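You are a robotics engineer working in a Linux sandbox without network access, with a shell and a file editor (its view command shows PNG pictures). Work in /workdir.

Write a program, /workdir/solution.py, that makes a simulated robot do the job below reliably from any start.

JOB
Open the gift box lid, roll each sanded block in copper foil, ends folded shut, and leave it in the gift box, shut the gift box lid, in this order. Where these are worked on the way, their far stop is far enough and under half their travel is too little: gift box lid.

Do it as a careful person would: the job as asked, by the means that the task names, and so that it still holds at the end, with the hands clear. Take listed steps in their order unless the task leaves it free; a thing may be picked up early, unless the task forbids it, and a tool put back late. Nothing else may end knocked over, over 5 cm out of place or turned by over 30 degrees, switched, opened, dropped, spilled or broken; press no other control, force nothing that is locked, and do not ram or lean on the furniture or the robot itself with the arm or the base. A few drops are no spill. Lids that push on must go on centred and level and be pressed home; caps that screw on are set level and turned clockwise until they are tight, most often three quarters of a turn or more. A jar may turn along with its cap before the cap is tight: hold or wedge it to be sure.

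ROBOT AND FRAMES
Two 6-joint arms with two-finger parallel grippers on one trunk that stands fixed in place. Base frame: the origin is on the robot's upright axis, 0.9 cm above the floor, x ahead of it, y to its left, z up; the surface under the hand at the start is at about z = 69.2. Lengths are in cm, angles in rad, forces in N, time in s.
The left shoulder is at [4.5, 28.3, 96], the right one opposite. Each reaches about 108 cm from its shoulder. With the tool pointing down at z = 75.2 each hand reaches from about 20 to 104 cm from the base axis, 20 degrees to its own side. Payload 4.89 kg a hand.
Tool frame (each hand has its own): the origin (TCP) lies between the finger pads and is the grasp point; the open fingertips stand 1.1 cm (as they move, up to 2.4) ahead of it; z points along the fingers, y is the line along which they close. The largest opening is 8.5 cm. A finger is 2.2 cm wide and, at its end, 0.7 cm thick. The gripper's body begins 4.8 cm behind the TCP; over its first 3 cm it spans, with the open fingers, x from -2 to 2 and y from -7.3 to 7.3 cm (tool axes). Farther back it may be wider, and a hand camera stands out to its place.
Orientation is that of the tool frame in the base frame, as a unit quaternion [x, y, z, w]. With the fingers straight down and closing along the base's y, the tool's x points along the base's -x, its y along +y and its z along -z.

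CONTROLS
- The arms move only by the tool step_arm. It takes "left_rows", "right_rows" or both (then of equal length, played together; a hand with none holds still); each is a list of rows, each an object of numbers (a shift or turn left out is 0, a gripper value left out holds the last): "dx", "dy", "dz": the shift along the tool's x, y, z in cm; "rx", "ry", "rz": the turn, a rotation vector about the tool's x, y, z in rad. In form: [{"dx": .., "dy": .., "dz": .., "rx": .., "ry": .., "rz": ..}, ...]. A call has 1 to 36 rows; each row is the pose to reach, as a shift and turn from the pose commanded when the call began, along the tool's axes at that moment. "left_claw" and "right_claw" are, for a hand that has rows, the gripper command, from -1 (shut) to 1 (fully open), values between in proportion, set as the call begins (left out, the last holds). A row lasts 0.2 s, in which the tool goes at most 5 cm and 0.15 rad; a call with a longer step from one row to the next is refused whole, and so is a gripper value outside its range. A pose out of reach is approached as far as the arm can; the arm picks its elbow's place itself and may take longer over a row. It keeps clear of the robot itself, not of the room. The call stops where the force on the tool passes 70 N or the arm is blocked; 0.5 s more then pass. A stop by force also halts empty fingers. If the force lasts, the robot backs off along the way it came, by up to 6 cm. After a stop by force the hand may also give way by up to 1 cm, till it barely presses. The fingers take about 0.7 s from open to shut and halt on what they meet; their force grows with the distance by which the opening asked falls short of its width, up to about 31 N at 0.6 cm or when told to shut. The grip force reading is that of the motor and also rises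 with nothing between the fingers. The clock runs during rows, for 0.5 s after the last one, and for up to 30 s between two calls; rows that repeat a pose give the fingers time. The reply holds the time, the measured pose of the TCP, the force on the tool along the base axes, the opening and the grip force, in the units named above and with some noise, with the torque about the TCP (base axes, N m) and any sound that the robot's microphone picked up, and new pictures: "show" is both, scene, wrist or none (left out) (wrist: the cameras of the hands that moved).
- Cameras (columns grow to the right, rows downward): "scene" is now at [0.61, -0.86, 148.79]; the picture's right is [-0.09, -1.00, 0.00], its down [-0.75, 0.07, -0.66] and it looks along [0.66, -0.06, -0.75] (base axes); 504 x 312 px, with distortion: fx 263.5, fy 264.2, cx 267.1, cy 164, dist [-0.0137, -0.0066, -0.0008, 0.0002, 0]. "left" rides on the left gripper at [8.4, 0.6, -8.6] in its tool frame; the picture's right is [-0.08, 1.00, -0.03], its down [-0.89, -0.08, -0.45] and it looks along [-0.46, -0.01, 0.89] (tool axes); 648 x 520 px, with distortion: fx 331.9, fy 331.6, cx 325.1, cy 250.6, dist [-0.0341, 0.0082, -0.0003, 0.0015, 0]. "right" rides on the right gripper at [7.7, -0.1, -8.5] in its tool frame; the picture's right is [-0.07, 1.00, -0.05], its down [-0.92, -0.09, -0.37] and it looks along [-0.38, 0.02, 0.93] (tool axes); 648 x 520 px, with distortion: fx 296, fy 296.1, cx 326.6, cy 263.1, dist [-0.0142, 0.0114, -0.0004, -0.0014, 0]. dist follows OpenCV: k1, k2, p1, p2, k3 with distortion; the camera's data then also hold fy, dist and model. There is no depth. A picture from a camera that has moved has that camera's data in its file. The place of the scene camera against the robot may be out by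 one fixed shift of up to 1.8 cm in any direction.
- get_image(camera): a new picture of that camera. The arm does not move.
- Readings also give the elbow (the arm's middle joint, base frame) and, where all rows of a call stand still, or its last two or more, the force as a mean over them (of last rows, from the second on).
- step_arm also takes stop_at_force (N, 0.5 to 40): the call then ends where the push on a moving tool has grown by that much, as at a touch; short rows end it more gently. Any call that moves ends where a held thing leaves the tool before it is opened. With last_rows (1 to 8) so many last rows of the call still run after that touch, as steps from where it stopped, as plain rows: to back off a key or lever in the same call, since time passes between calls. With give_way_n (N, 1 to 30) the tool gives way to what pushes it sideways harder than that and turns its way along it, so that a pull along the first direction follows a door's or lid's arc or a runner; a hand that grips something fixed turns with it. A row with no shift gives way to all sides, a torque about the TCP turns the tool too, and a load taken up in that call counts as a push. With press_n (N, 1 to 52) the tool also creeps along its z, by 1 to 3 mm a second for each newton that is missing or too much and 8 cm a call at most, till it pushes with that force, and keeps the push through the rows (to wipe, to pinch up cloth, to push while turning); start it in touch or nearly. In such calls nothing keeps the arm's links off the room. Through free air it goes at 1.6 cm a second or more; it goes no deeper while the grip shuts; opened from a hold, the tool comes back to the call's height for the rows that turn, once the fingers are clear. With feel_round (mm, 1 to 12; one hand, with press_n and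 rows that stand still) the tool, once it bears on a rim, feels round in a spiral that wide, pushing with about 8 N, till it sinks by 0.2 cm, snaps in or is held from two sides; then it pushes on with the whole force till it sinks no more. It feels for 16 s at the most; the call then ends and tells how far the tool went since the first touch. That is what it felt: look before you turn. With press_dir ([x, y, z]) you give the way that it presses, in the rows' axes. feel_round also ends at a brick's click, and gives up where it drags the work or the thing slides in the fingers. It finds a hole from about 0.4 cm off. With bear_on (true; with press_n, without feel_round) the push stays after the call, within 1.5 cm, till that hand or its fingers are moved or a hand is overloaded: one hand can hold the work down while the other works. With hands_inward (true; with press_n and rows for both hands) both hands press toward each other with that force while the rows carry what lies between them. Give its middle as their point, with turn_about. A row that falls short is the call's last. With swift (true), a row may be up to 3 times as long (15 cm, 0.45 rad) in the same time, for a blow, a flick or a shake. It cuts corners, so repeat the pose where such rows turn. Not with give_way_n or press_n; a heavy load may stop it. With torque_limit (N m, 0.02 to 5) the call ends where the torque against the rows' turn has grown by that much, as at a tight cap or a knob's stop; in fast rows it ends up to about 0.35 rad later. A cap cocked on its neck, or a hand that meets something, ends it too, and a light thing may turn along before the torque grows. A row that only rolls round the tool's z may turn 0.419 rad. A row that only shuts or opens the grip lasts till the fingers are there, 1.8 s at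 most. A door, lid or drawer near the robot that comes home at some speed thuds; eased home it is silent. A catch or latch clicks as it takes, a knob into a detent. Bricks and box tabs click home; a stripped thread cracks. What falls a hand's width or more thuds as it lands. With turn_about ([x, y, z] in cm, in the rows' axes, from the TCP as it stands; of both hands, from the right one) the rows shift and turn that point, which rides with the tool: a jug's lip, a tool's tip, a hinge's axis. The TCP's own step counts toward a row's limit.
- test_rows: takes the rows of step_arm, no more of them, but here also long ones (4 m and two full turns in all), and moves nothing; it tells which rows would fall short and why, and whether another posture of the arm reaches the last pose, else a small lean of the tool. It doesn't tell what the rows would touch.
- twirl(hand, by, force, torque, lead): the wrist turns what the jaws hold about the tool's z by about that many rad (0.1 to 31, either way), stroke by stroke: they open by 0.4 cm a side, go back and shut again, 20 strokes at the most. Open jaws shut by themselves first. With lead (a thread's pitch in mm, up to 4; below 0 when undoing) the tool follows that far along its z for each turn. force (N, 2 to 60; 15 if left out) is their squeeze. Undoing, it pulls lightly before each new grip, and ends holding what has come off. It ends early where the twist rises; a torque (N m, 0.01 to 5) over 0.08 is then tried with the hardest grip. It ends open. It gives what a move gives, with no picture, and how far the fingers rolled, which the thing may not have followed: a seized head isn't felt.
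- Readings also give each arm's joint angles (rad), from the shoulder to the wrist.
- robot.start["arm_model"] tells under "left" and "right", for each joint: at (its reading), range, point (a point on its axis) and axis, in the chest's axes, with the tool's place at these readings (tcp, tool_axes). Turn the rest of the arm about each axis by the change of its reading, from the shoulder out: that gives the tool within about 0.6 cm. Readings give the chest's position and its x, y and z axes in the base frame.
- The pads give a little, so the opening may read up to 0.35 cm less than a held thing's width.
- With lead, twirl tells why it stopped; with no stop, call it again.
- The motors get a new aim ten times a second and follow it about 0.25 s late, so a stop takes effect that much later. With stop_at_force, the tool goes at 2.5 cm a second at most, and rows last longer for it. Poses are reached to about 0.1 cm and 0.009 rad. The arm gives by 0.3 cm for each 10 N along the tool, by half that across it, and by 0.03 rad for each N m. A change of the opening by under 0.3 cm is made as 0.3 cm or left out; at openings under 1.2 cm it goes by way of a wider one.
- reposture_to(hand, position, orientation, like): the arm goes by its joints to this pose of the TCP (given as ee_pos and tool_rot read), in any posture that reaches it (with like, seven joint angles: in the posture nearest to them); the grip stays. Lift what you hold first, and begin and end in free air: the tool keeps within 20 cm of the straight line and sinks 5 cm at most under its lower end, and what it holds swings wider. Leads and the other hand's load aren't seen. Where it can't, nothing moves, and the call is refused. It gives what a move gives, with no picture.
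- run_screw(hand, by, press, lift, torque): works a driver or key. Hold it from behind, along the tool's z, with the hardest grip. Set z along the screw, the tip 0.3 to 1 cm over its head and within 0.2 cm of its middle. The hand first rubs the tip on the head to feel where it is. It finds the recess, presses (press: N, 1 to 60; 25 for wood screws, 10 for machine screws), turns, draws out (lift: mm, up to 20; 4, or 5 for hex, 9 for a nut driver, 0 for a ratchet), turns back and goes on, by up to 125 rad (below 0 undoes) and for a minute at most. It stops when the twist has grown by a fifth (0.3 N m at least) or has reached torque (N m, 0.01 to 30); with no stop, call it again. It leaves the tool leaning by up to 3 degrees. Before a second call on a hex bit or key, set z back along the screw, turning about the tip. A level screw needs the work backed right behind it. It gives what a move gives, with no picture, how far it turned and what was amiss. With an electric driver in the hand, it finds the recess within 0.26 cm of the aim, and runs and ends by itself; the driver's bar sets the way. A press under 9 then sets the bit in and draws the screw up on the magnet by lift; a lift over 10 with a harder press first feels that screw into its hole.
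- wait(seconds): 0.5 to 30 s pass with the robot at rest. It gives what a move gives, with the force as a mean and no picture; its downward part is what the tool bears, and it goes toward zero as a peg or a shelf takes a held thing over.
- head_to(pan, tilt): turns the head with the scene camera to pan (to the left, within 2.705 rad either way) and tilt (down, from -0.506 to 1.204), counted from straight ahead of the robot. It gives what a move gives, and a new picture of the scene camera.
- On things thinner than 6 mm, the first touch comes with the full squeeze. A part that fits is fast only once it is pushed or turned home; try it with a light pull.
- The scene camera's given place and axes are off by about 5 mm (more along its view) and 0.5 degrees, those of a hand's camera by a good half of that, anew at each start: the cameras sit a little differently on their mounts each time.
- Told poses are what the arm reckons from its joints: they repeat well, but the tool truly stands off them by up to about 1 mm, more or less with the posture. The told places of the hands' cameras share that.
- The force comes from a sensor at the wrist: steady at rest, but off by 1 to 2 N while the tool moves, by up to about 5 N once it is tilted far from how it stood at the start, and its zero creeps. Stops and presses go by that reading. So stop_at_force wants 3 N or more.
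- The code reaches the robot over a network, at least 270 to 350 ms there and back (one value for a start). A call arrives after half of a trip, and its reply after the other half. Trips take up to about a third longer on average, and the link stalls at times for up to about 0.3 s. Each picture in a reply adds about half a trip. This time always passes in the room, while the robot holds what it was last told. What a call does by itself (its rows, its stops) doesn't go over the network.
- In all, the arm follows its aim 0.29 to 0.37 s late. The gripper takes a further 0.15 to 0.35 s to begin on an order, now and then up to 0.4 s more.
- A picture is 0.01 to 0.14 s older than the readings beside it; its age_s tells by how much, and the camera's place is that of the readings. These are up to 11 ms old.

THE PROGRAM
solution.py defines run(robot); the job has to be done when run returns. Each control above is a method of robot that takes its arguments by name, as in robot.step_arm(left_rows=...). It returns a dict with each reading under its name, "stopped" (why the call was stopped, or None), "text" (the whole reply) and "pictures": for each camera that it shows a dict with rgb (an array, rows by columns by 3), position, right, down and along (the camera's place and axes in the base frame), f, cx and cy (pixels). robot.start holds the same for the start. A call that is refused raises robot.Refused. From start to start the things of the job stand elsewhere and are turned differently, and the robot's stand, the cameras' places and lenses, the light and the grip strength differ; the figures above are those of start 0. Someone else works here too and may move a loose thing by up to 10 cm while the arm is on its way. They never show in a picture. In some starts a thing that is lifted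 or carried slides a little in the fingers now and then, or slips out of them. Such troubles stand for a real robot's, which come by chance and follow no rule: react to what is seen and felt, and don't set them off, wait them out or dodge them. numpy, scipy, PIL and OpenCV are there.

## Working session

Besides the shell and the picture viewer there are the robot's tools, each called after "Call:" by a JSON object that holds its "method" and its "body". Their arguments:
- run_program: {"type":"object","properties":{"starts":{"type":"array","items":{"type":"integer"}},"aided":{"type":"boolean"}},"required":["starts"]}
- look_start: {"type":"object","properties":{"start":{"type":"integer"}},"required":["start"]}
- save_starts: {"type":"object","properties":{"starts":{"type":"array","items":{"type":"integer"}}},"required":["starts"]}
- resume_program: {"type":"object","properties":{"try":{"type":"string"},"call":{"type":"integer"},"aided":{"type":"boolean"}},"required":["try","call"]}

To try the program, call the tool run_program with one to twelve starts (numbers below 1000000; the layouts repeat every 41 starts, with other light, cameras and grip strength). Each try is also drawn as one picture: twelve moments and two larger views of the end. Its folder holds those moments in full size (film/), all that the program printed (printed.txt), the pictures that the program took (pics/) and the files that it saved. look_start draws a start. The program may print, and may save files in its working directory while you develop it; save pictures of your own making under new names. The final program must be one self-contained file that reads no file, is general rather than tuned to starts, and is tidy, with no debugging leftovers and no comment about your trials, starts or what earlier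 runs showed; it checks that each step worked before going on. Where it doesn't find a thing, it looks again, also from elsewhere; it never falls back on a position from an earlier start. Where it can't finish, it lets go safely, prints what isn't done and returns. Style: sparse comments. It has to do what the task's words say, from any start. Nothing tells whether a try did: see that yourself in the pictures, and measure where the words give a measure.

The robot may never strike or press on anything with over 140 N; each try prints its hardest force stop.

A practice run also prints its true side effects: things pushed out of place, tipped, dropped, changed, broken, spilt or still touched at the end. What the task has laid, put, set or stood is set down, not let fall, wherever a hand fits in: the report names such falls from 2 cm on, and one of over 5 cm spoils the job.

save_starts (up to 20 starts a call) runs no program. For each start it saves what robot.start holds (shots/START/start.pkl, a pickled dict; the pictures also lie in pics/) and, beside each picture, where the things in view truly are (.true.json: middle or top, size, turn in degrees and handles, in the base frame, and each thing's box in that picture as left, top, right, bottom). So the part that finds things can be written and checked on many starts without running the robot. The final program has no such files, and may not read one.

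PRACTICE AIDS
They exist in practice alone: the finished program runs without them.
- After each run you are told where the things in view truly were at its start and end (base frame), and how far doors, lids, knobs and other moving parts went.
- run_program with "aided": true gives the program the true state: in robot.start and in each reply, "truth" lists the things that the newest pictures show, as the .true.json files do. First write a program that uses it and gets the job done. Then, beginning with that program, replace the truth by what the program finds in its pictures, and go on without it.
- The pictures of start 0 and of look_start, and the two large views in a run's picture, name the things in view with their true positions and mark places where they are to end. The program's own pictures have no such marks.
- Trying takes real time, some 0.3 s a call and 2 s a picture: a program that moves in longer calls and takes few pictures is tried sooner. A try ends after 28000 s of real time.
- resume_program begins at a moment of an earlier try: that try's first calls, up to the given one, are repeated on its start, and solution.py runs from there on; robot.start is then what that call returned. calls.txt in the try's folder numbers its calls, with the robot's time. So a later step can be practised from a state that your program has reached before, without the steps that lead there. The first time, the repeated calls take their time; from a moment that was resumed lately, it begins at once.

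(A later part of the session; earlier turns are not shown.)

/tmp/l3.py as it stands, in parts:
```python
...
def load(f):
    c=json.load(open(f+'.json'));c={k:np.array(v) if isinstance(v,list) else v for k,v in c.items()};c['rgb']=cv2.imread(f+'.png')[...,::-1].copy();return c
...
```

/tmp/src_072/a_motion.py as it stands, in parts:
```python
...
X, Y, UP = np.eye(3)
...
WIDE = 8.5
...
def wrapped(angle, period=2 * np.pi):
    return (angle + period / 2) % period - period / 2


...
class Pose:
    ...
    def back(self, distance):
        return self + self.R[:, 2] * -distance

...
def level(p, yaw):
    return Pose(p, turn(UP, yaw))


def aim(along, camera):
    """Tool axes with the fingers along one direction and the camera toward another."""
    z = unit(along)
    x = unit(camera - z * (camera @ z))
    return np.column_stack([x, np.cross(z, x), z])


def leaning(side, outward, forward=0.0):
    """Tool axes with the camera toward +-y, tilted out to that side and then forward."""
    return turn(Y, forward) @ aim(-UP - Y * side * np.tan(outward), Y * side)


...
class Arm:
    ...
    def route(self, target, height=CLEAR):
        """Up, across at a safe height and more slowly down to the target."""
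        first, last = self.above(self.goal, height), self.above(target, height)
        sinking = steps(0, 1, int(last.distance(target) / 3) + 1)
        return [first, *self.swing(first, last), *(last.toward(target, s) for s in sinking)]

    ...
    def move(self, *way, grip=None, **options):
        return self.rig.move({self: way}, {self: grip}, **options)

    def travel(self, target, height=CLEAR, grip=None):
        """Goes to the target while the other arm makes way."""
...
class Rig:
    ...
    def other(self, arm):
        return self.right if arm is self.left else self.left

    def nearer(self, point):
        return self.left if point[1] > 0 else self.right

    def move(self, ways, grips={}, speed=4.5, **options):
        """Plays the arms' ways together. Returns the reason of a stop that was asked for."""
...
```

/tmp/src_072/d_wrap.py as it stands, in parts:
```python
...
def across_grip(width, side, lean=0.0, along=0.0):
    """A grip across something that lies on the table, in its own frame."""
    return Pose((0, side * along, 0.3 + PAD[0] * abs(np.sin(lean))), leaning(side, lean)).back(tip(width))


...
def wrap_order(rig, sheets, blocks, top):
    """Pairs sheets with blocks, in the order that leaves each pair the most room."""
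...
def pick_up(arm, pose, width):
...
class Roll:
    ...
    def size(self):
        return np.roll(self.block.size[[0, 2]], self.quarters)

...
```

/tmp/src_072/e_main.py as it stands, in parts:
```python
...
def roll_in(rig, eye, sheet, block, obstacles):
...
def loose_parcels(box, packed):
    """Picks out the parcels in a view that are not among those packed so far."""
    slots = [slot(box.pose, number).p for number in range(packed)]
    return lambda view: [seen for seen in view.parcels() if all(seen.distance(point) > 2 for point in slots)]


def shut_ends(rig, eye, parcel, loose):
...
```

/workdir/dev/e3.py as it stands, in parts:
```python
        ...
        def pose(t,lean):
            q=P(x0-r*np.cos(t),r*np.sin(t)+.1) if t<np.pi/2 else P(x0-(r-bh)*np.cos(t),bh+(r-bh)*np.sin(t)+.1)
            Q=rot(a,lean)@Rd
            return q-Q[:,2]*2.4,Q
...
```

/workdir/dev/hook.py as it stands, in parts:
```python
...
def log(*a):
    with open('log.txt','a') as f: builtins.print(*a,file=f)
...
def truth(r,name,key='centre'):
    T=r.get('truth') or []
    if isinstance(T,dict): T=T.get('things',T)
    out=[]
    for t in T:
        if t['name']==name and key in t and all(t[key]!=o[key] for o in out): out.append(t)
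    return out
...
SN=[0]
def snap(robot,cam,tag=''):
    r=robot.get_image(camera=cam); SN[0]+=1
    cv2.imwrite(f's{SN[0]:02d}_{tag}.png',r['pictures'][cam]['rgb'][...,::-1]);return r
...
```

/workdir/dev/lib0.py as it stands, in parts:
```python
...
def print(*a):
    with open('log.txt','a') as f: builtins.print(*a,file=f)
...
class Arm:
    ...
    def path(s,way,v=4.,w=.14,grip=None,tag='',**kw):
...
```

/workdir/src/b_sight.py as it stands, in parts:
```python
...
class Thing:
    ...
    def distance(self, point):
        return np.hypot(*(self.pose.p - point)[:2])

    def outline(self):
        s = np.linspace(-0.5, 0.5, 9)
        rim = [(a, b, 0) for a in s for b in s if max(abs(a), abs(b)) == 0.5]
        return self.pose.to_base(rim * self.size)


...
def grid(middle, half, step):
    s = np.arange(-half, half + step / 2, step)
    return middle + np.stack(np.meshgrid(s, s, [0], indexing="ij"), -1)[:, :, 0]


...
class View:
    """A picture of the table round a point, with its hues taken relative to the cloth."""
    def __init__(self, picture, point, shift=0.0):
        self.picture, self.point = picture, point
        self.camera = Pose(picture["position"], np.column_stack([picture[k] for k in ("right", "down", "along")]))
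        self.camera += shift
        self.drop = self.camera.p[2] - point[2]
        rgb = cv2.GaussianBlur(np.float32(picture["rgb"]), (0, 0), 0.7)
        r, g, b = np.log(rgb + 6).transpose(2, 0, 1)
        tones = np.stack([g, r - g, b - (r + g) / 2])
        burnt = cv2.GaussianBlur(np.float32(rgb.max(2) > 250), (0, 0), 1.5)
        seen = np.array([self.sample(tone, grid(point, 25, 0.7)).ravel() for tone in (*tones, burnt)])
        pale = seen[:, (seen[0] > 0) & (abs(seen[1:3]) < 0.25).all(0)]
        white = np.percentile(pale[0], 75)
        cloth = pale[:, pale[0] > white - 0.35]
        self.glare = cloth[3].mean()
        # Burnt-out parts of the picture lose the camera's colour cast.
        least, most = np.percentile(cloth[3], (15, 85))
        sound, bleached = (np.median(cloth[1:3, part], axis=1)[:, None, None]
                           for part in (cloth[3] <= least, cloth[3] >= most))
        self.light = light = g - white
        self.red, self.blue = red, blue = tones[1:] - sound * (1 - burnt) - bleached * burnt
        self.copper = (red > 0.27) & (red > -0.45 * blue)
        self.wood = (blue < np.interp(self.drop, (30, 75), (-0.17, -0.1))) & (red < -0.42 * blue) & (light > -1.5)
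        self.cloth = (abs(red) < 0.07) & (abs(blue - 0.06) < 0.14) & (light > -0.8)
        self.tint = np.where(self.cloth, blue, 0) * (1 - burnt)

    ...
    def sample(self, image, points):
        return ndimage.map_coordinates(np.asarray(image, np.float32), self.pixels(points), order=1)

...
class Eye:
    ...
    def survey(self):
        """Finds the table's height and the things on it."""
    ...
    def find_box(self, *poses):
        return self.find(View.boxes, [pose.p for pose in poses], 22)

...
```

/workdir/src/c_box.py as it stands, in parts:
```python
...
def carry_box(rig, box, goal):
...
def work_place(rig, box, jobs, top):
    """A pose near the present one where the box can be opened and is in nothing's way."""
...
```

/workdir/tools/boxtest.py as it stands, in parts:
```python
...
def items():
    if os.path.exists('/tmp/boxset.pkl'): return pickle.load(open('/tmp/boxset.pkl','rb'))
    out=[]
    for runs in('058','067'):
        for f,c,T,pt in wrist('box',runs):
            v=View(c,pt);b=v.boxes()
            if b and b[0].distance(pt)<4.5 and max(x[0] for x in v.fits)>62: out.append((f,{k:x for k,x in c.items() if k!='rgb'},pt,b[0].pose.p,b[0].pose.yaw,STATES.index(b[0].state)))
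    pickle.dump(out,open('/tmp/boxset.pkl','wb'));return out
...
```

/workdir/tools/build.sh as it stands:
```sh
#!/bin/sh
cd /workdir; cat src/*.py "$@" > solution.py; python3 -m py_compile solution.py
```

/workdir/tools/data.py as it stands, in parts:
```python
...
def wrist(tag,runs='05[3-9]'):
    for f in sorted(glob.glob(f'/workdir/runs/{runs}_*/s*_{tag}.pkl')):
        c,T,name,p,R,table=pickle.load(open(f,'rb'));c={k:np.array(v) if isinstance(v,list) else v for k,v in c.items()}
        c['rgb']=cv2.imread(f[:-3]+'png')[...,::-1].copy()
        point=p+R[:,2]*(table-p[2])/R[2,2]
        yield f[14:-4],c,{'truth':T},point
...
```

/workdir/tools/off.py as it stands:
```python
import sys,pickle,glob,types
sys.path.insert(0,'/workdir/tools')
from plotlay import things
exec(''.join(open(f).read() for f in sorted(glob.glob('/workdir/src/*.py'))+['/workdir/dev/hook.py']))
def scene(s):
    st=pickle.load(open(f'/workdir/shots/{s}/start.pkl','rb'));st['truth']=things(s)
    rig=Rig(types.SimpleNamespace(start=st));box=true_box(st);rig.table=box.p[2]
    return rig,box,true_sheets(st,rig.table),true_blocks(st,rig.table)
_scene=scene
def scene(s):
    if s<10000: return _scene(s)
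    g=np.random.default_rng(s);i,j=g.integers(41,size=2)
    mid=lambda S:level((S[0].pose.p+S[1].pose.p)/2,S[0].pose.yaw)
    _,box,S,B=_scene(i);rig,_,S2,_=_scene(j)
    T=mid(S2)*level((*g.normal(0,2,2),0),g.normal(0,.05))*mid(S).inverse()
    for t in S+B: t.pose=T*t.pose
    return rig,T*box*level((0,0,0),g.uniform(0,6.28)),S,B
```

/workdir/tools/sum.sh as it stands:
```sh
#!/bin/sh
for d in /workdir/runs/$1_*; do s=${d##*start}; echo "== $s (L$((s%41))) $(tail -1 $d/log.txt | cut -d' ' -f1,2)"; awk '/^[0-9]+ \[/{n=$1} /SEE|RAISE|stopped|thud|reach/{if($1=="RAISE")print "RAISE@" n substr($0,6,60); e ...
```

```bash
cd /workdir; tools/sum.sh 072
```

```text
== 3089 (L14) 264 [746]
box11l off3.1 st0 sc92 f0.00;box12l st0 sc91 f0.00;box13l st2 sc78 f0.00;flap 0.0;tube19l [3.9 19.2];112 [315] fold_end stopped in row 4 (left hand): the held thing left the tool; the commanded pose is now the m;tube20l [3.6 13.7];flap 0.07;flap 0.0;box23l st2 sc107 f0.00;box24l st2 sc104 f0.23;flap 0.0;tube32l [3.7 19.];tube33l [2.6 13.6];flap 0.03;flap 0.0;box36l st2 sc93 f0.23;box37r st2 sc143 f0.35;box38r st1 sc104 f0.05;box39r st0 sc107 f0.07;
== 3095 (L20) 265 [694]
box12l off5.2 st0 sc102 f0.00;box13l st0 sc99 f0.00;box14l st2 sc128 f0.00;flap 0.0;tube20r [3.4 19.2];tube21r [2.6 13.1];flap 0.4;flap 0.01;box24l st2 sc125 f0.00;box25l st2 sc126 f0.15;flap 0.0;tube33l [3.9 18.9];232 [606] fold_end stopped in row 3 (right hand): the held thing left the tool; the commanded pose is now the ;tube34l [2.4 14.3];flap 0.19;flap 0.24;box37l st2 sc125 f0.15;box38l st2 sc128 f0.28;box39l st1 sc97 f0.04;box40l st0 sc102 f0.06;
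== 3096 (L21) 268 [731]
box11l off4.0 st0 sc88 f0.00;box12r st0 sc71 f0.00;box13l st2 sc129 f0.00;flap 0.0;tube19l [4. 18.3];137 [368] fold_end stopped in row 4 (right hand): the held thing left the tool; the commanded pose is now the ;tube20l [2.5 13.9];flap 0.11;flap 0.15;box23l st2 sc130 f0.00;box24l st2 sc129 f0.15;flap 0.0;tube30r [3.5 18.5];tube31r [2.3 13.1];flap 0.09;flap 0.12;box34r st2 sc82 f0.20;box35r st2 sc87 f0.35;box36r off0.7 st1 sc61 f0.06;box37r st0 sc63 f0.05;
== 3097 (L22) 255 [656]
box11l off2.4 st0 sc122 f0.00;box12l st0 sc123 f0.00;box13l st2 sc167 f0.00;flap 0.0;tube19r [3.6 19.1];tube20r [2.5 14.5];flap 0.18;flap 0.24;box23l st2 sc166 f0.00;box24l st2 sc162 f0.17;flap 0.0;tube30l off0.6 [3.9 18.1];tube31l [2.8 12.4];flap 0.1;flap 0.12;box34l st2 sc163 f0.17;box35l st2 sc164 f0.31;box36l st1 sc116 f0.10;box37l st0 sc122 f0.11;
== 3098 (L23) 256 [692]
box11r off1.7 st0 sc86 f0.00;box12l st0 sc103 f0.00;box13l st2 sc133 f0.00;flap 0.0;tube19l [3.7 18.8];112 [308] fold_end stopped in row 4 (left hand): the held thing left the tool; the commanded pose is now the m;tube20l [2.5 12.2];flap 0.13;flap 0.17;box23l st2 sc132 f0.00;box24l st2 sc132 f0.16;flap 0.0;tube30r [3.4 19.2];tube31r [2.6 13.5];flap 0.0;flap 0.19;box34r st2 sc116 f0.16;box35r st2 sc118 f0.32;box36l st1 sc95 f0.06;box37l st0 sc103 f0.07;
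== 3100 (L25) 267 [693]
box13l off8.5 st0 sc110 f0.00;box14l st0 sc108 f0.00;box15l st2 sc138 f0.00;flap 0.0;tube21l [3.8 18.9];126 [333] fold_end stopped in row 3 (left hand): the held thing left the tool; the commanded pose is now the m;tube22l off0.6 [2.7 14.];flap 0.25;flap 0.12;box25l st2 sc138 f0.00;box26l st2 sc138 f0.17;flap 0.0;tube32l [4. 19.];tube33l [2.9 12.5];flap 0.18;flap 0.01;box36l st2 sc138 f0.17;box37l st2 sc142 f0.33;box38l st1 sc97 f0.03;box39l st0 sc102 f0.04;
== 3101 (L26) 269 [722]
box11l off3.3 st0 sc108 f0.00;box12l st2 sc122 f0.00;flap 0.0;tube18l [3.8 18.9];tube19l [2.9 12.];flap 0.19;flap 0.3;box22l st2 sc126 f0.00;box23l st2 sc127 f0.16;sheet26l off1.2;flap 0.0;tube33l [3.6 19.];232 [624] fold_end stopped in row 4 (right hand): the held thing left the tool; the commanded pose is now the ;tube34l [2.7 12.4];flap 0.14;flap 0.0;box37l st2 sc124 f0.16;box38l st2 sc122 f0.28;box39l st1 sc91 f0.04;box40l st0 sc99 f0.06;
== 3102 (L27) 266 [708]
box11l off1.5 st0 sc109 f0.00;box12l st0 sc110 f0.00;box13l st2 sc135 f0.00;flap 0.0;tube19r [3.9 18.8];tube20r [2.8 13.3];flap 0.19;flap 0.2;box23l st2 sc135 f0.00;box24l st2 sc135 f0.16;flap 0.0;tube32l off0.7 [4. 18.9];tube33l [2.8 12.5];flap 0.09;flap 0.37;box36l st2 sc135 f0.16;box37l st2 sc136 f0.30;box38l st1 sc102 f0.06;box39l st0 sc107 f0.07;
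== 3103 (L28) 278 [745]
box11r off3.1 st0 sc96 f0.00;box12r st0 sc89 f0.00;box13r st2 sc122 f0.00;flap 0.0;tube19l [4.1 18.8];132 [361] fold_end stopped in row 4 (right hand): the held thing left the tool; the commanded pose is now the ;tube20l [2.7 12.4];flap 0.23;flap 0.0;box23l st2 sc134 f0.00;box24l st2 sc135 f0.17;flap 0.0;tube32r [3.6 19.1];239 [640] fold_end stopped in row 4 (right hand): the held thing left the tool; the commanded pose is now the ;tube33r [2.4 12.2];flap 0.1;flap 0.18;box36r st2 sc117 f0.19;box37r st2 sc120 f0.36;box38r st1 sc82 f0.04;272 [734] press_lid stopped in row 3 (left hand): the held thing left the tool; the commanded pose is now the ;box39l st0 sc83 f0.06;
== 3105 (L30) 265 [738]
box12r off7.9 st0 sc102 f0.00;box13r st0 sc89 f0.00;box14r st2 sc126 f0.00;flap 0.0;tube20r [4.1 19.4];121 [344] fold_end stopped in row 1 (left hand): the held thing left the tool; the commanded pose is now the m;tube21r [3.6 14.1];flap 0.0;flap 0.03;box24r st2 sc127 f0.00;box25r st2 sc123 f0.25;flap 0.0;tube31r [4. 19.];tube32r [2.8 14.1];flap 0.12;flap 0.02;box35r st2 sc123 f0.25;box36r st2 sc124 f0.46;box37r st1 sc80 f0.11;box38r st0 sc81 f0.09;
== 3106 (L31) 259 [690]
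box11l off3.0 st0 sc99 f0.00;box12l st0 sc101 f0.00;box13l st2 sc131 f0.00;flap 0.0;tube19r [3.4 18.8];tube20r [2.7 14.3];flap 0.16;flap 0.27;box23r st2 sc121 f0.00;box24r st2 sc121 f0.16;flap 0.0;tube30l [3.9 19.3];tube31l [3.2 14.6];flap 0.21;flap 0.13;box34l st2 sc129 f0.16;box35l st2 sc133 f0.31;box36l st1 sc91 f0.02;box37l st0 sc101 f0.05;
== 3107 (L32) 258 [709]
box11l off3.0 st0 sc108 f0.00;box12l st0 sc110 f0.00;box13l st2 sc139 f0.00;flap 0.0;tube19r [3.8 18.8];tube20r [3. 13.5];flap 0.03;flap 0.12;box23l st2 sc140 f0.00;box24l st2 sc137 f0.17;flap 0.0;tube30l [4.2 18.9];207 [575] fold_end stopped in row 4 (left hand): the held thing left the tool; the commanded pose is now the m;tube31l [3.2 12.9];flap 0.09;flap 0.01;box34l st2 sc136 f0.16;box35l st2 sc142 f0.33;box36l st1 sc98 f0.08;box37l st0 sc109 f0.09;
```

```bash
cd /workdir; cat tools/tubes.py; cat tools/ends2.py; python3 tools/tubes.py 072 tube; ls runs/072_start3105 runs/072_start3105/film
```

```text
# tubes.py NNN [tags] : rectified crops, one row per start
import sys;sys.path.insert(0,'/workdir/tools')
from data import *
tags=(sys.argv[2] if len(sys.argv)>2 else 'flap,tube').split(',');rows={}
for tag in tags:
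    for f,c,T,pt in wrist(tag,sys.argv[1]):
        v=View(c,pt);G=grid(pt+UP*2,12,.125)[56:137][::-1,::-1]
        im=np.dstack([v.sample(c['rgb'][...,k],G) for k in(2,1,0)]);im=np.ascontiguousarray((255*(im/np.percentile(im,97)).clip(0,1)**.7).astype(np.uint8))
        cv2.putText(im,f[9:].split('_')[0],(2,10),0,.35,(255,0,0));rows.setdefault(f.split('/')[0],[]).append((f,im))
R=[[i for _,i in sorted(r,key=lambda a:a[0])][:10] for _,r in sorted(rows.items())];n=max(map(len,R))
cv2.imwrite('/tmp/m.png',np.vstack([np.hstack(r+[r[0]*0]*(n-len(r))) for r in R]))
# ends2.py NNN starts : per start: parcel (rectified) + two end views, two starts per row
import sys;sys.path.insert(0,'/workdir/tools')
from data import *
def tone(im): return np.ascontiguousarray((255*(im/np.percentile(im,97)).clip(0,1)**.6).astype(np.uint8))
top={}
for f,c,T,pt in sorted(wrist('tube',sys.argv[1]),key=lambda a:a[0]):
    v=View(c,pt);G=grid(pt+UP*2,10,.075)[53:213][::-1,::-1]
    im=tone(np.dstack([v.sample(c['rgb'][...,k],G) for k in(2,1,0)]));top[f.split('/')[0]]=im
cells=[]
for s in sys.argv[2].split(','):
    d=f'{sys.argv[1]}_start{s}';im=top[d];cv2.putText(im,s,(2,12),0,.45,(255,0,0))
    E=[tone(cv2.resize(cv2.imread(f)[200:400,230:430],(160,160),interpolation=cv2.INTER_AREA).astype(np.float32)) for f in sorted(glob.glob(f'/workdir/runs/{d}/s*_end.png'))[-2:]]
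    r=np.hstack([im,*E]);cells.append(np.pad(r,((0,0),(0,600-r.shape[1]),(0,0))))
if len(cells)%2: cells.append(cells[0]*0)
cv2.imwrite('/tmp/m.png',np.vstack([np.hstack(cells[i:i+2]) for i in range(0,len(cells),2)]))
runs/072_start3105:
calls.txt
film
film.png
log.txt
pics
printed.txt
s01_cal.pkl
s01_cal.png
s02_cal.pkl
s02_cal.png
s03_cal.pkl
s03_cal.png
s04_cal.pkl
s04_cal.png
s05_cal.pkl
s05_cal.png
s06_cal.pkl
s06_cal.png
s07_sheet.pkl
s07_sheet.png
s08_sheet.pkl
s08_sheet.png
s09_block.pkl
s09_block.png
s10_block.pkl
s10_block.png
s11_box.pkl
s11_box.png
s12_box.pkl
s12_box.png
s13_box.pkl
s13_box.png
s14_box.pkl
s14_box.png
s15_sheet.pkl
s15_sheet.png
s16_block.pkl
s16_block.png
s17_sheet.pkl
s17_sheet.png
s18_block.pkl
s18_block.png
s19_flap.pkl
s19_flap.png
s20_tube.pkl
s20_tube.png
s21_tube.pkl
s21_tube.png
s22_flap.pkl
s22_flap.png
s23_flap.pkl
s23_flap.png
s24_box.pkl
s24_box.png
s25_box.pkl
s25_box.png
s26_sheet.pkl
s26_sheet.png
s27_block.pkl
s27_block.png
s28_sheet.pkl
s28_sheet.png
s29_block.pkl
s29_block.png
s30_flap.pkl
s30_flap.png
s31_tube.pkl
s31_tube.png
s32_tube.pkl
s32_tube.png
s33_flap.pkl
s33_flap.png
s34_flap.pkl
s34_flap.png
s35_box.pkl
s35_box.png
s36_box.pkl
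s36_box.png
s37_box.pkl
s37_box.png
s38_box.pkl
s38_box.png
solution.py

runs/072_start3105/film:
00_0s.png
01_26s.png
02_66s.png
03_93s.png
04_120s.png
05_172s.png
06_215s.png
07_309s.png
08_382s.png
09_477s.png
10_661s.png
11_738s.png
```

View /tmp/m.png

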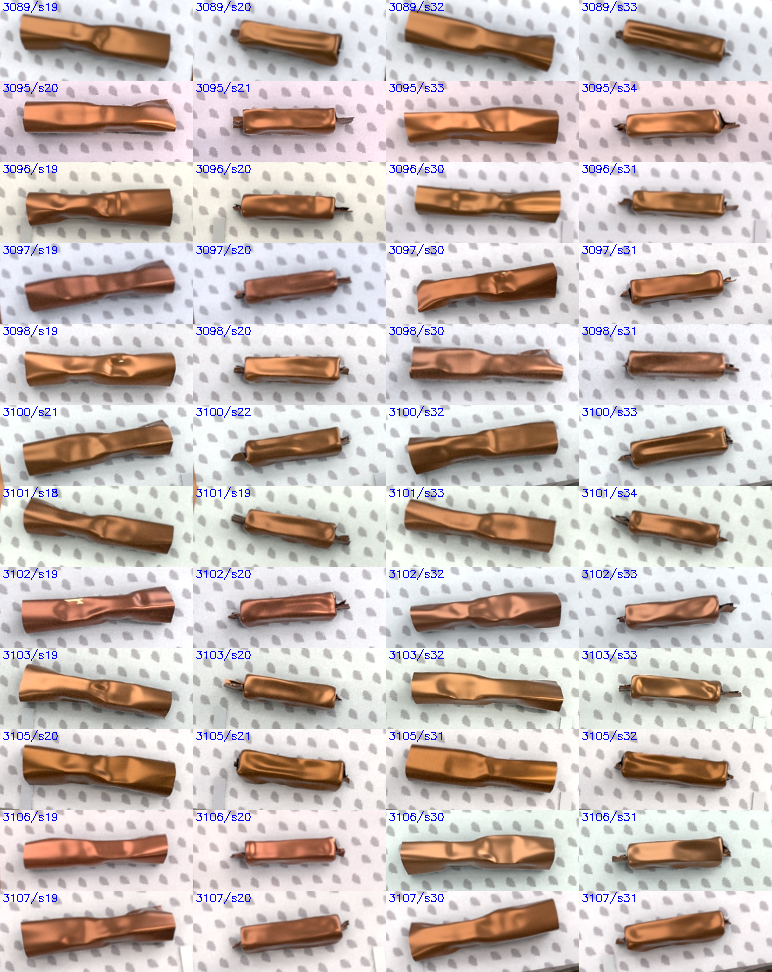

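```bash
cd /workdir && cat > tools/inbox.py <<'E'
# inbox.py NNN [starts]: last open-box picture per start, rectified
import sys;sys.path.insert(0,'/workdir/tools')
from data import *
P={}
for f,c,T,pt in sorted(wrist('box',sys.argv[1]),key=lambda a:a[0]): P.setdefault(f.split('/')[0][9:],[]).append((c,pt))
cells=[]
for s in sys.argv[2].split(',') if len(sys.argv)>2 else P:
    c,pt=P[s][-3];v=View(c,pt);G=grid(pt+UP*2,11,.055)[60:340][::-1,::-1]
    im=np.dstack([v.sample(c['rgb'][...,k],G) for k in(2,1,0)]);im=np.ascontiguousarray((255*(im/np.percentile(im,97)).clip(0,1)**.7).astype(np.uint8))
    cv2.putText(im,s,(2,14),0,.5,(255,0,0));cells.append(im)
cells+=[cells[0]*0]*(-len(cells)%4)
cv2.imwrite('/tmp/m.png',np.vstack([np.hstack(cells[i:i+4]) for i in range(0,len(cells),4)]))
E
python3 tools/inbox.py 072
```

```text
(no output)
```

View /tmp/m.png

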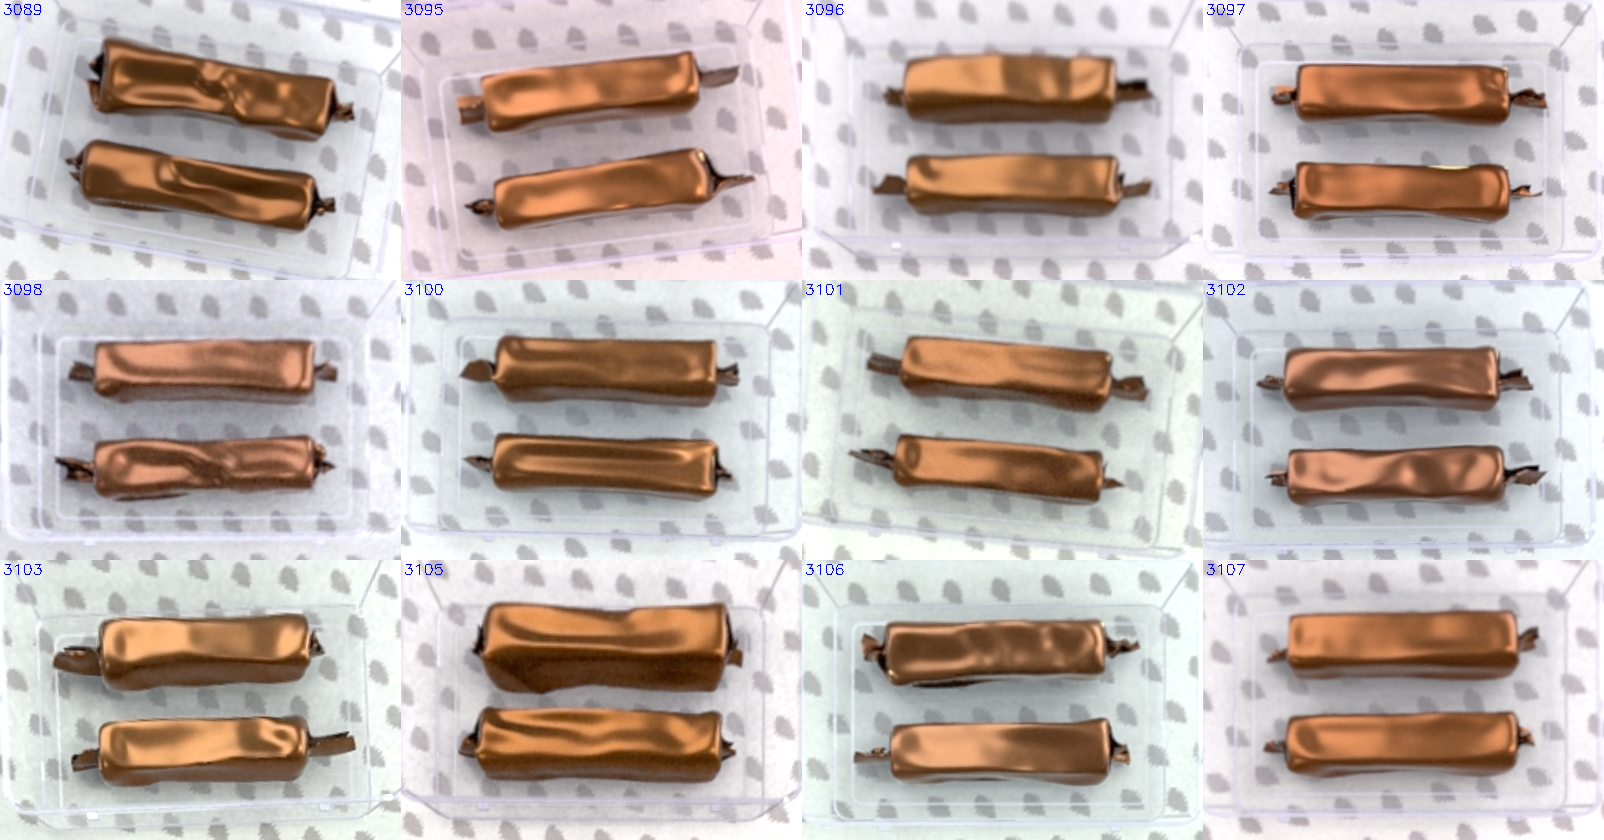

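View /workdir/runs/072_start3105/film.png

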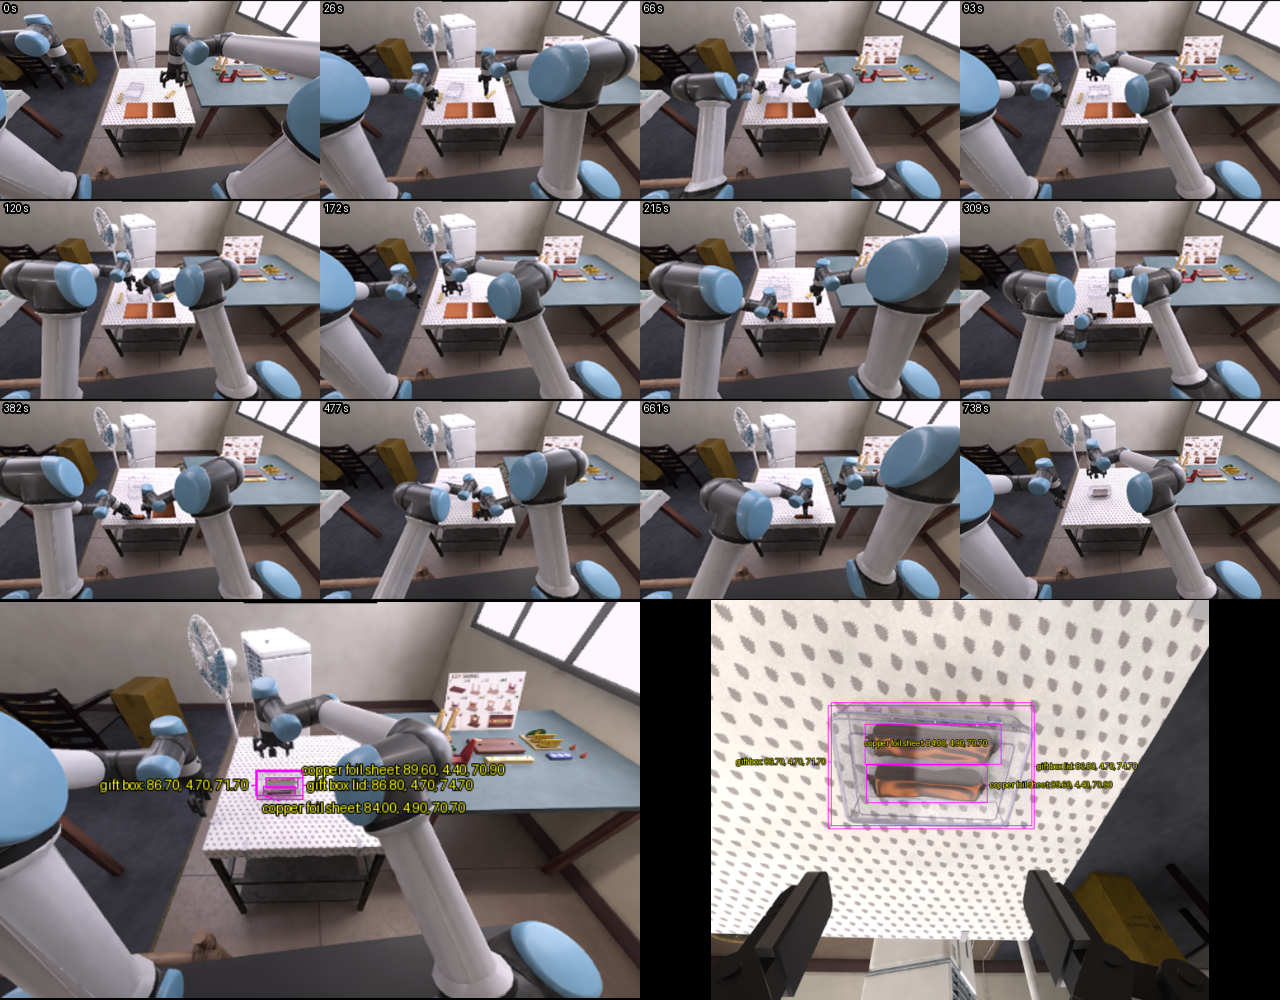

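```bash
cd /workdir && cat dev/t_fold.py; cat dev/eye.py; python3 - <<'E'
import sys;sys.path.insert(0,'/workdir/tools')
from off import *
o=[]
for s in range(41):
    rig,box,sh,bl=scene(s);o.append(f"{s}:{bl[0].size[1]:.1f}@{np.mean([x.pose.p[0] for x in sh]):.0f}")
print(*o)
E
```

```text
V={9:'A',3:'A',10:'B',15:'B',12:'C',1033:'C',5:'D',1036:'D',18:'E',2:'E',14:'F',1:'F'}[START]
def fold_end(arm,parcel):
    w=parcel.size[0];log('Q variant',V)
    def P(out,z,x=0,a=0,g=None):
        R=turn(UP,arm.side*a)@leaning(arm.side,0)
        return parcel.pose*Pose((x,arm.side*(parcel.size[1]/2+out),z),R).back(tip(arm.grip if g is None else g))
    def pic(t): snap(arm.rig.robot,arm.name,'st'+t)
    N=1.45
    def start(out):
        arm.move(*arm.route(P(out,5,g=0),9),grip=7.5);arm.move(P(out,3.4),P(out,1.2),P(out,.1))
    def pinch(out,g=.35):
        arm.move(P(out,.1,g=0),speed=.25,grip=w-.6);arm.move(grip=g);pic('pinch')
    def wipe():
        g=w+1.2
        arm.move(3,grip=g);arm.move(P(N,.15),P(N,.15,-g/2-w/2-.3),speed=.5);pic('wipe')
        arm.move(P(N+2,.3,-g/2-w/2-.8),speed=1)
    def press():
        arm.move(P(4.5,.3,g=0),2,grip=.7);arm.move(P(1.0,.2),speed=.5,stop_at_force=6);arm.move(P(2,.2),P(3,.5),P(3.5,1.5));pic('press');arm.move(P(4,7))
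    def twist():
        arm.move(grip=.9)
        arm.move(*(P(1.1+1.1*np.cos(a)+.35*a,.15,-1.5*np.sin(a),a) for a in steps(0,1.6,12)));pic('twist')
        arm.move(3,arm.goal+UP*6,speed=1.5,grip=1.4);arm.move(P(4.5,6),P(4.5,2))
    def top():
        arm.move(*arm.route(P(N,4.5,g=0),9),grip=.5);arm.move(P(N,3.2));arm.move(P(N,.25),speed=.5,stop_at_force=15)
        arm.move(P(N+.6,.5),P(N+2.5,1),P(N+3.5,1.5));pic('top');arm.move(3,grip=7.5)
    if V=='A': start(2.2);pinch(2.2);wipe()
    if V=='B': start(1.55);pinch(1.55);wipe()
    if V=='C':
        start(N);arm.move(P(N,.1,4.2),speed=.5);pic('in');arm.move(P(N+.3,.1,2),P(N+.1,.1,0),speed=1);arm.move(P(N+.1,.1,-3.75-w/2-.3),speed=.5);pic('wipe');arm.move(P(N+2,1.3,-6))
    if V=='D': start(2.2);pinch(2.2);twist()
    if V=='E': top();arm.move(P(4,.1),P(1.6,.1),speed=1);pinch(1.6);wipe()
    if V=='F': top();arm.move(P(4,.1),P(2.2,.1),speed=1);pinch(2.2)
    press();return True
# ================= aided eye
import pickle
def true_top(sh):
    F=level((sh[0].pose.p+sh[1].pose.p)/2,sh[0].pose.yaw)
    return F.to_base([(-14,-36,0),(67,-36,0),(67,38,0),(-14,38,0)])[:,:2]
class Eye:
    def __init__(s,rig): s.rig=rig;s.seen=None
    def survey(s):
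        r=s.rig.robot.start;s.box=true_box(r);s.rig.table=s.box.p[2]
        sh=true_sheets(r,s.rig.table);s.top=true_top(sh)
        return sh,true_blocks(r,s.rig.table)
    def view(s,point,tag,distance=18):
        rig=s.rig
        if s.seen and s.seen[0]==rig.robot.n and np.linalg.norm(s.seen[1]-point)<5: return s.seen[2]
        arm=rig.nearer(point)
        for lean in(0,-.25,-.5,-.75):
            pose=Pose(point,turn(Y,lean)@aim(-UP,-X)).back(distance)
            if arm.room(pose)>1: break
        arm.travel(pose,grip=WIDE)
        r=snap(rig.robot,arm.name,tag);s.seen=rig.robot.n,point,r
        pickle.dump(({k:v for k,v in r['pictures'][arm.name].items() if k!='rgb'},r.get('truth'),arm.name,arm.pose.p,arm.pose.R,rig.table),open(f's{SN[0]:02d}_{tag}.pkl','wb'))
        return r
    def find_box(s):
        r=s.view(s.box.p,'box',22);b=true_box(r,s.rig.table);lid=truth(r,'gift box lid')[0]
        log('SEE box moved',s.box.to_own(b.p)[:2],'at',b.p[:2],round(b.yaw,2),'lid',lid['now'],'dz',round(lid['pivot'][2]-4.67-s.rig.table,1));s.box=b
        return b,lid['now']>90
    def pick(s,things,old,tag):
        t=min(things or [old],key=lambda t:np.linalg.norm(t.pose.p-old.pose.p))
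        log('SEE',tag,old.pose.to_own(t.pose.p)[:2],round(wrapped(t.pose.yaw-old.pose.yaw,np.pi),3),'' if things else 'NONE');return t
    def find_sheet(s,old):
        r=s.view(old.pose.p,'sheet');o=[]
        for t in truth(r,'copper foil sheet'):
            c=np.array(t['own_corners']);o.append(Thing(level([*c.mean(0)[:2],s.rig.table],heading(c[3]-c[0]+c[2]-c[1])),(17,19,0)))
        return s.pick(o,old,'sheet')
    def find_block(s,old): return s.pick(true_blocks(s.view(old.pose.p,'block'),s.rig.table),old,'block')
    def corners(s,r,frame,tag):
        f=min(truth(r,'copper foil sheet'),key=lambda x:np.linalg.norm(x['centre']-frame.p));c=frame.to_own(f['own_corners'])
        log('SEE',tag,*np.round(c,1),[np.round(frame.to_own(b['centre']),1) for b in truth(r,'sanded block') if np.linalg.norm(b['centre']-frame.p)<8]);return c
    def foil_before(s,frame): return s.corners(s.view(frame.p,'flap'),frame,'flap')[:2,0].max()<-3.5
    def find_parcel(s,old): s.corners(s.view(old.pose.p,'tube'),old.pose,'tube');return old
0:11.2@55 1:12.2@54 2:11.3@54 3:11.3@61 4:12.1@58 5:12.7@66 6:12.0@63 7:12.2@63 8:11.6@55 9:12.9@56 10:12.9@50 11:11.5@66 12:12.8@53 13:11.7@68 14:12.5@55 15:11.2@52 16:11.5@36 17:11.7@61 18:12.4@64 19:11.5@63 20:11.3@50 21:11.5@67 22:11.6@58 23:11.7@54 24:11.5@40 25:12.0@63 26:11.2@57 27:11.6@55 28:11.1@65 29:12.8@66 30:13.0@66 31:11.7@53 32:12.2@65 33:12.2@55 34:12.7@66 35:11.9@34 36:12.0@52 37:11.2@59 38:11.9@65 39:12.5@62 40:12.0@56
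```

```bash
cd /workdir && cat > dev/t_inspect.py <<'E'
def inspect(rig,parcel):
    R_=rig.robot;arm=rig.nearer(parcel.pose.p);obs=rig.other(arm);s=arm.side
    if not pick_up(arm,parcel.pose*across_grip(parcel.size[0],s),parcel.size[0]): return
    C=np.array([58,4*s,rig.table+24])
    def pic(tag,pt):
        r=snap(R_,obs.name,tag);c=r['pictures'][obs.name];log('SEE',tag,[b['box'] for b in truth(r,'sanded block') if b['centre'][2]>rig.table+8])
        pickle.dump(({k:x for k,x in c.items() if k!='rgb'},pt),open(f's{SN[0]:02d}_{tag}.pk','wb'))
    def watch(pt,R,d=14): return Pose(pt-R@(np.array([8,0,-8.5])+d*np.array([-.42,0,.91])),R)
    H=Pose(C,leaning(s,.9));end=C+H.R[:,2]*1.7-H.R[:,0]*6.2
    O=watch(end,aim((0,s,-.45),UP))
    obs.travel(O.back(12),24,grip=WIDE);arm.move(*arm.route(H,24));obs.move(O,2);pic('end',end)
    obs.move(O.back(7));H2=H*level((0,0,0),np.pi);Hm=Pose(C,aim(H.R[:,2],-X))
    arm.move(Hm,H2);obs.move(O,2);pic('end',end);obs.move(O.back(10))
    U=Pose(C,aim((0,-s,-.15),-X));mid=C+U.R[:,2]*2.5
    arm.move(Hm,U);obs.move(watch(mid,aim((0,s,-.05),UP),17),2);pic('under',mid)
def _run(robot):
    rig=Rig(robot);eye=Eye(rig)
    sheets,blocks,box=eye.survey();jobs=wrap_order(rig,sheets,blocks,eye.top)
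    place=work_place(rig,box.pose,jobs,eye.top)
    if box.distance(place.p)>3:
        carry_box(rig,box.pose,level(place.p,box.pose.yaw+wrapped(place.yaw-box.pose.yaw,np.pi)));box=eye.find_box(place)
    sheet,block,_=jobs[0]
    parcel=roll_in(rig,eye,sheet,block,np.vstack([t.outline() for t in(box,*jobs[1][:2])]))
    shut_ends(rig,eye,parcel,loose_parcels(box,0));inspect(rig,parcel)
E
cat > tools/insp.py <<'E'
# insp.py NNN : end and underside views
import sys,glob,pickle,cv2,numpy as np
rows=[]
for d in sorted(glob.glob(f'/workdir/runs/{sys.argv[1]}_*')):
    if len(sys.argv)>2 and d.split('start')[1] not in sys.argv[2].split(','): continue
    r=[]
    for f in sorted(glob.glob(d+'/s*.pk')):
        c,pt=pickle.load(open(f,'rb'));q=(pt-c['position'])@np.column_stack([c[k] for k in('right','down','along')]);k=c['f']/q[2]
        u,v=c['cx']+q[0]*k,c['cy']+q[1]*k;W,S=(440,24) if 'under' in f else (240,36)
        im=cv2.warpAffine(cv2.imread(f[:-2]+'png'),np.float32([[S/k,0,W/2-u*S/k],[0,S/k,100-v*S/k]]),(W,200),flags=cv2.INTER_CUBIC)
        r.append(np.uint8(255*(im/np.percentile(im,99)).clip(0,1)**.55))
    if r:
        im=np.hstack(r);im=np.pad(im,((0,0),(0,920-im.shape[1]),(0,0)));cv2.putText(im,d.split('start')[1],(2,14),0,.5,(255,0,0));rows.append(im)
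rows+=[rows[0]*0]*(len(rows)%2)
cv2.imwrite('/tmp/m.png',np.vstack([np.hstack(rows[i:i+2]) for i in range(0,len(rows),2)]))
E
tools/build.sh dev/hook.py dev/spy.py dev/t_inspect.py
```

```text
(no output)
```

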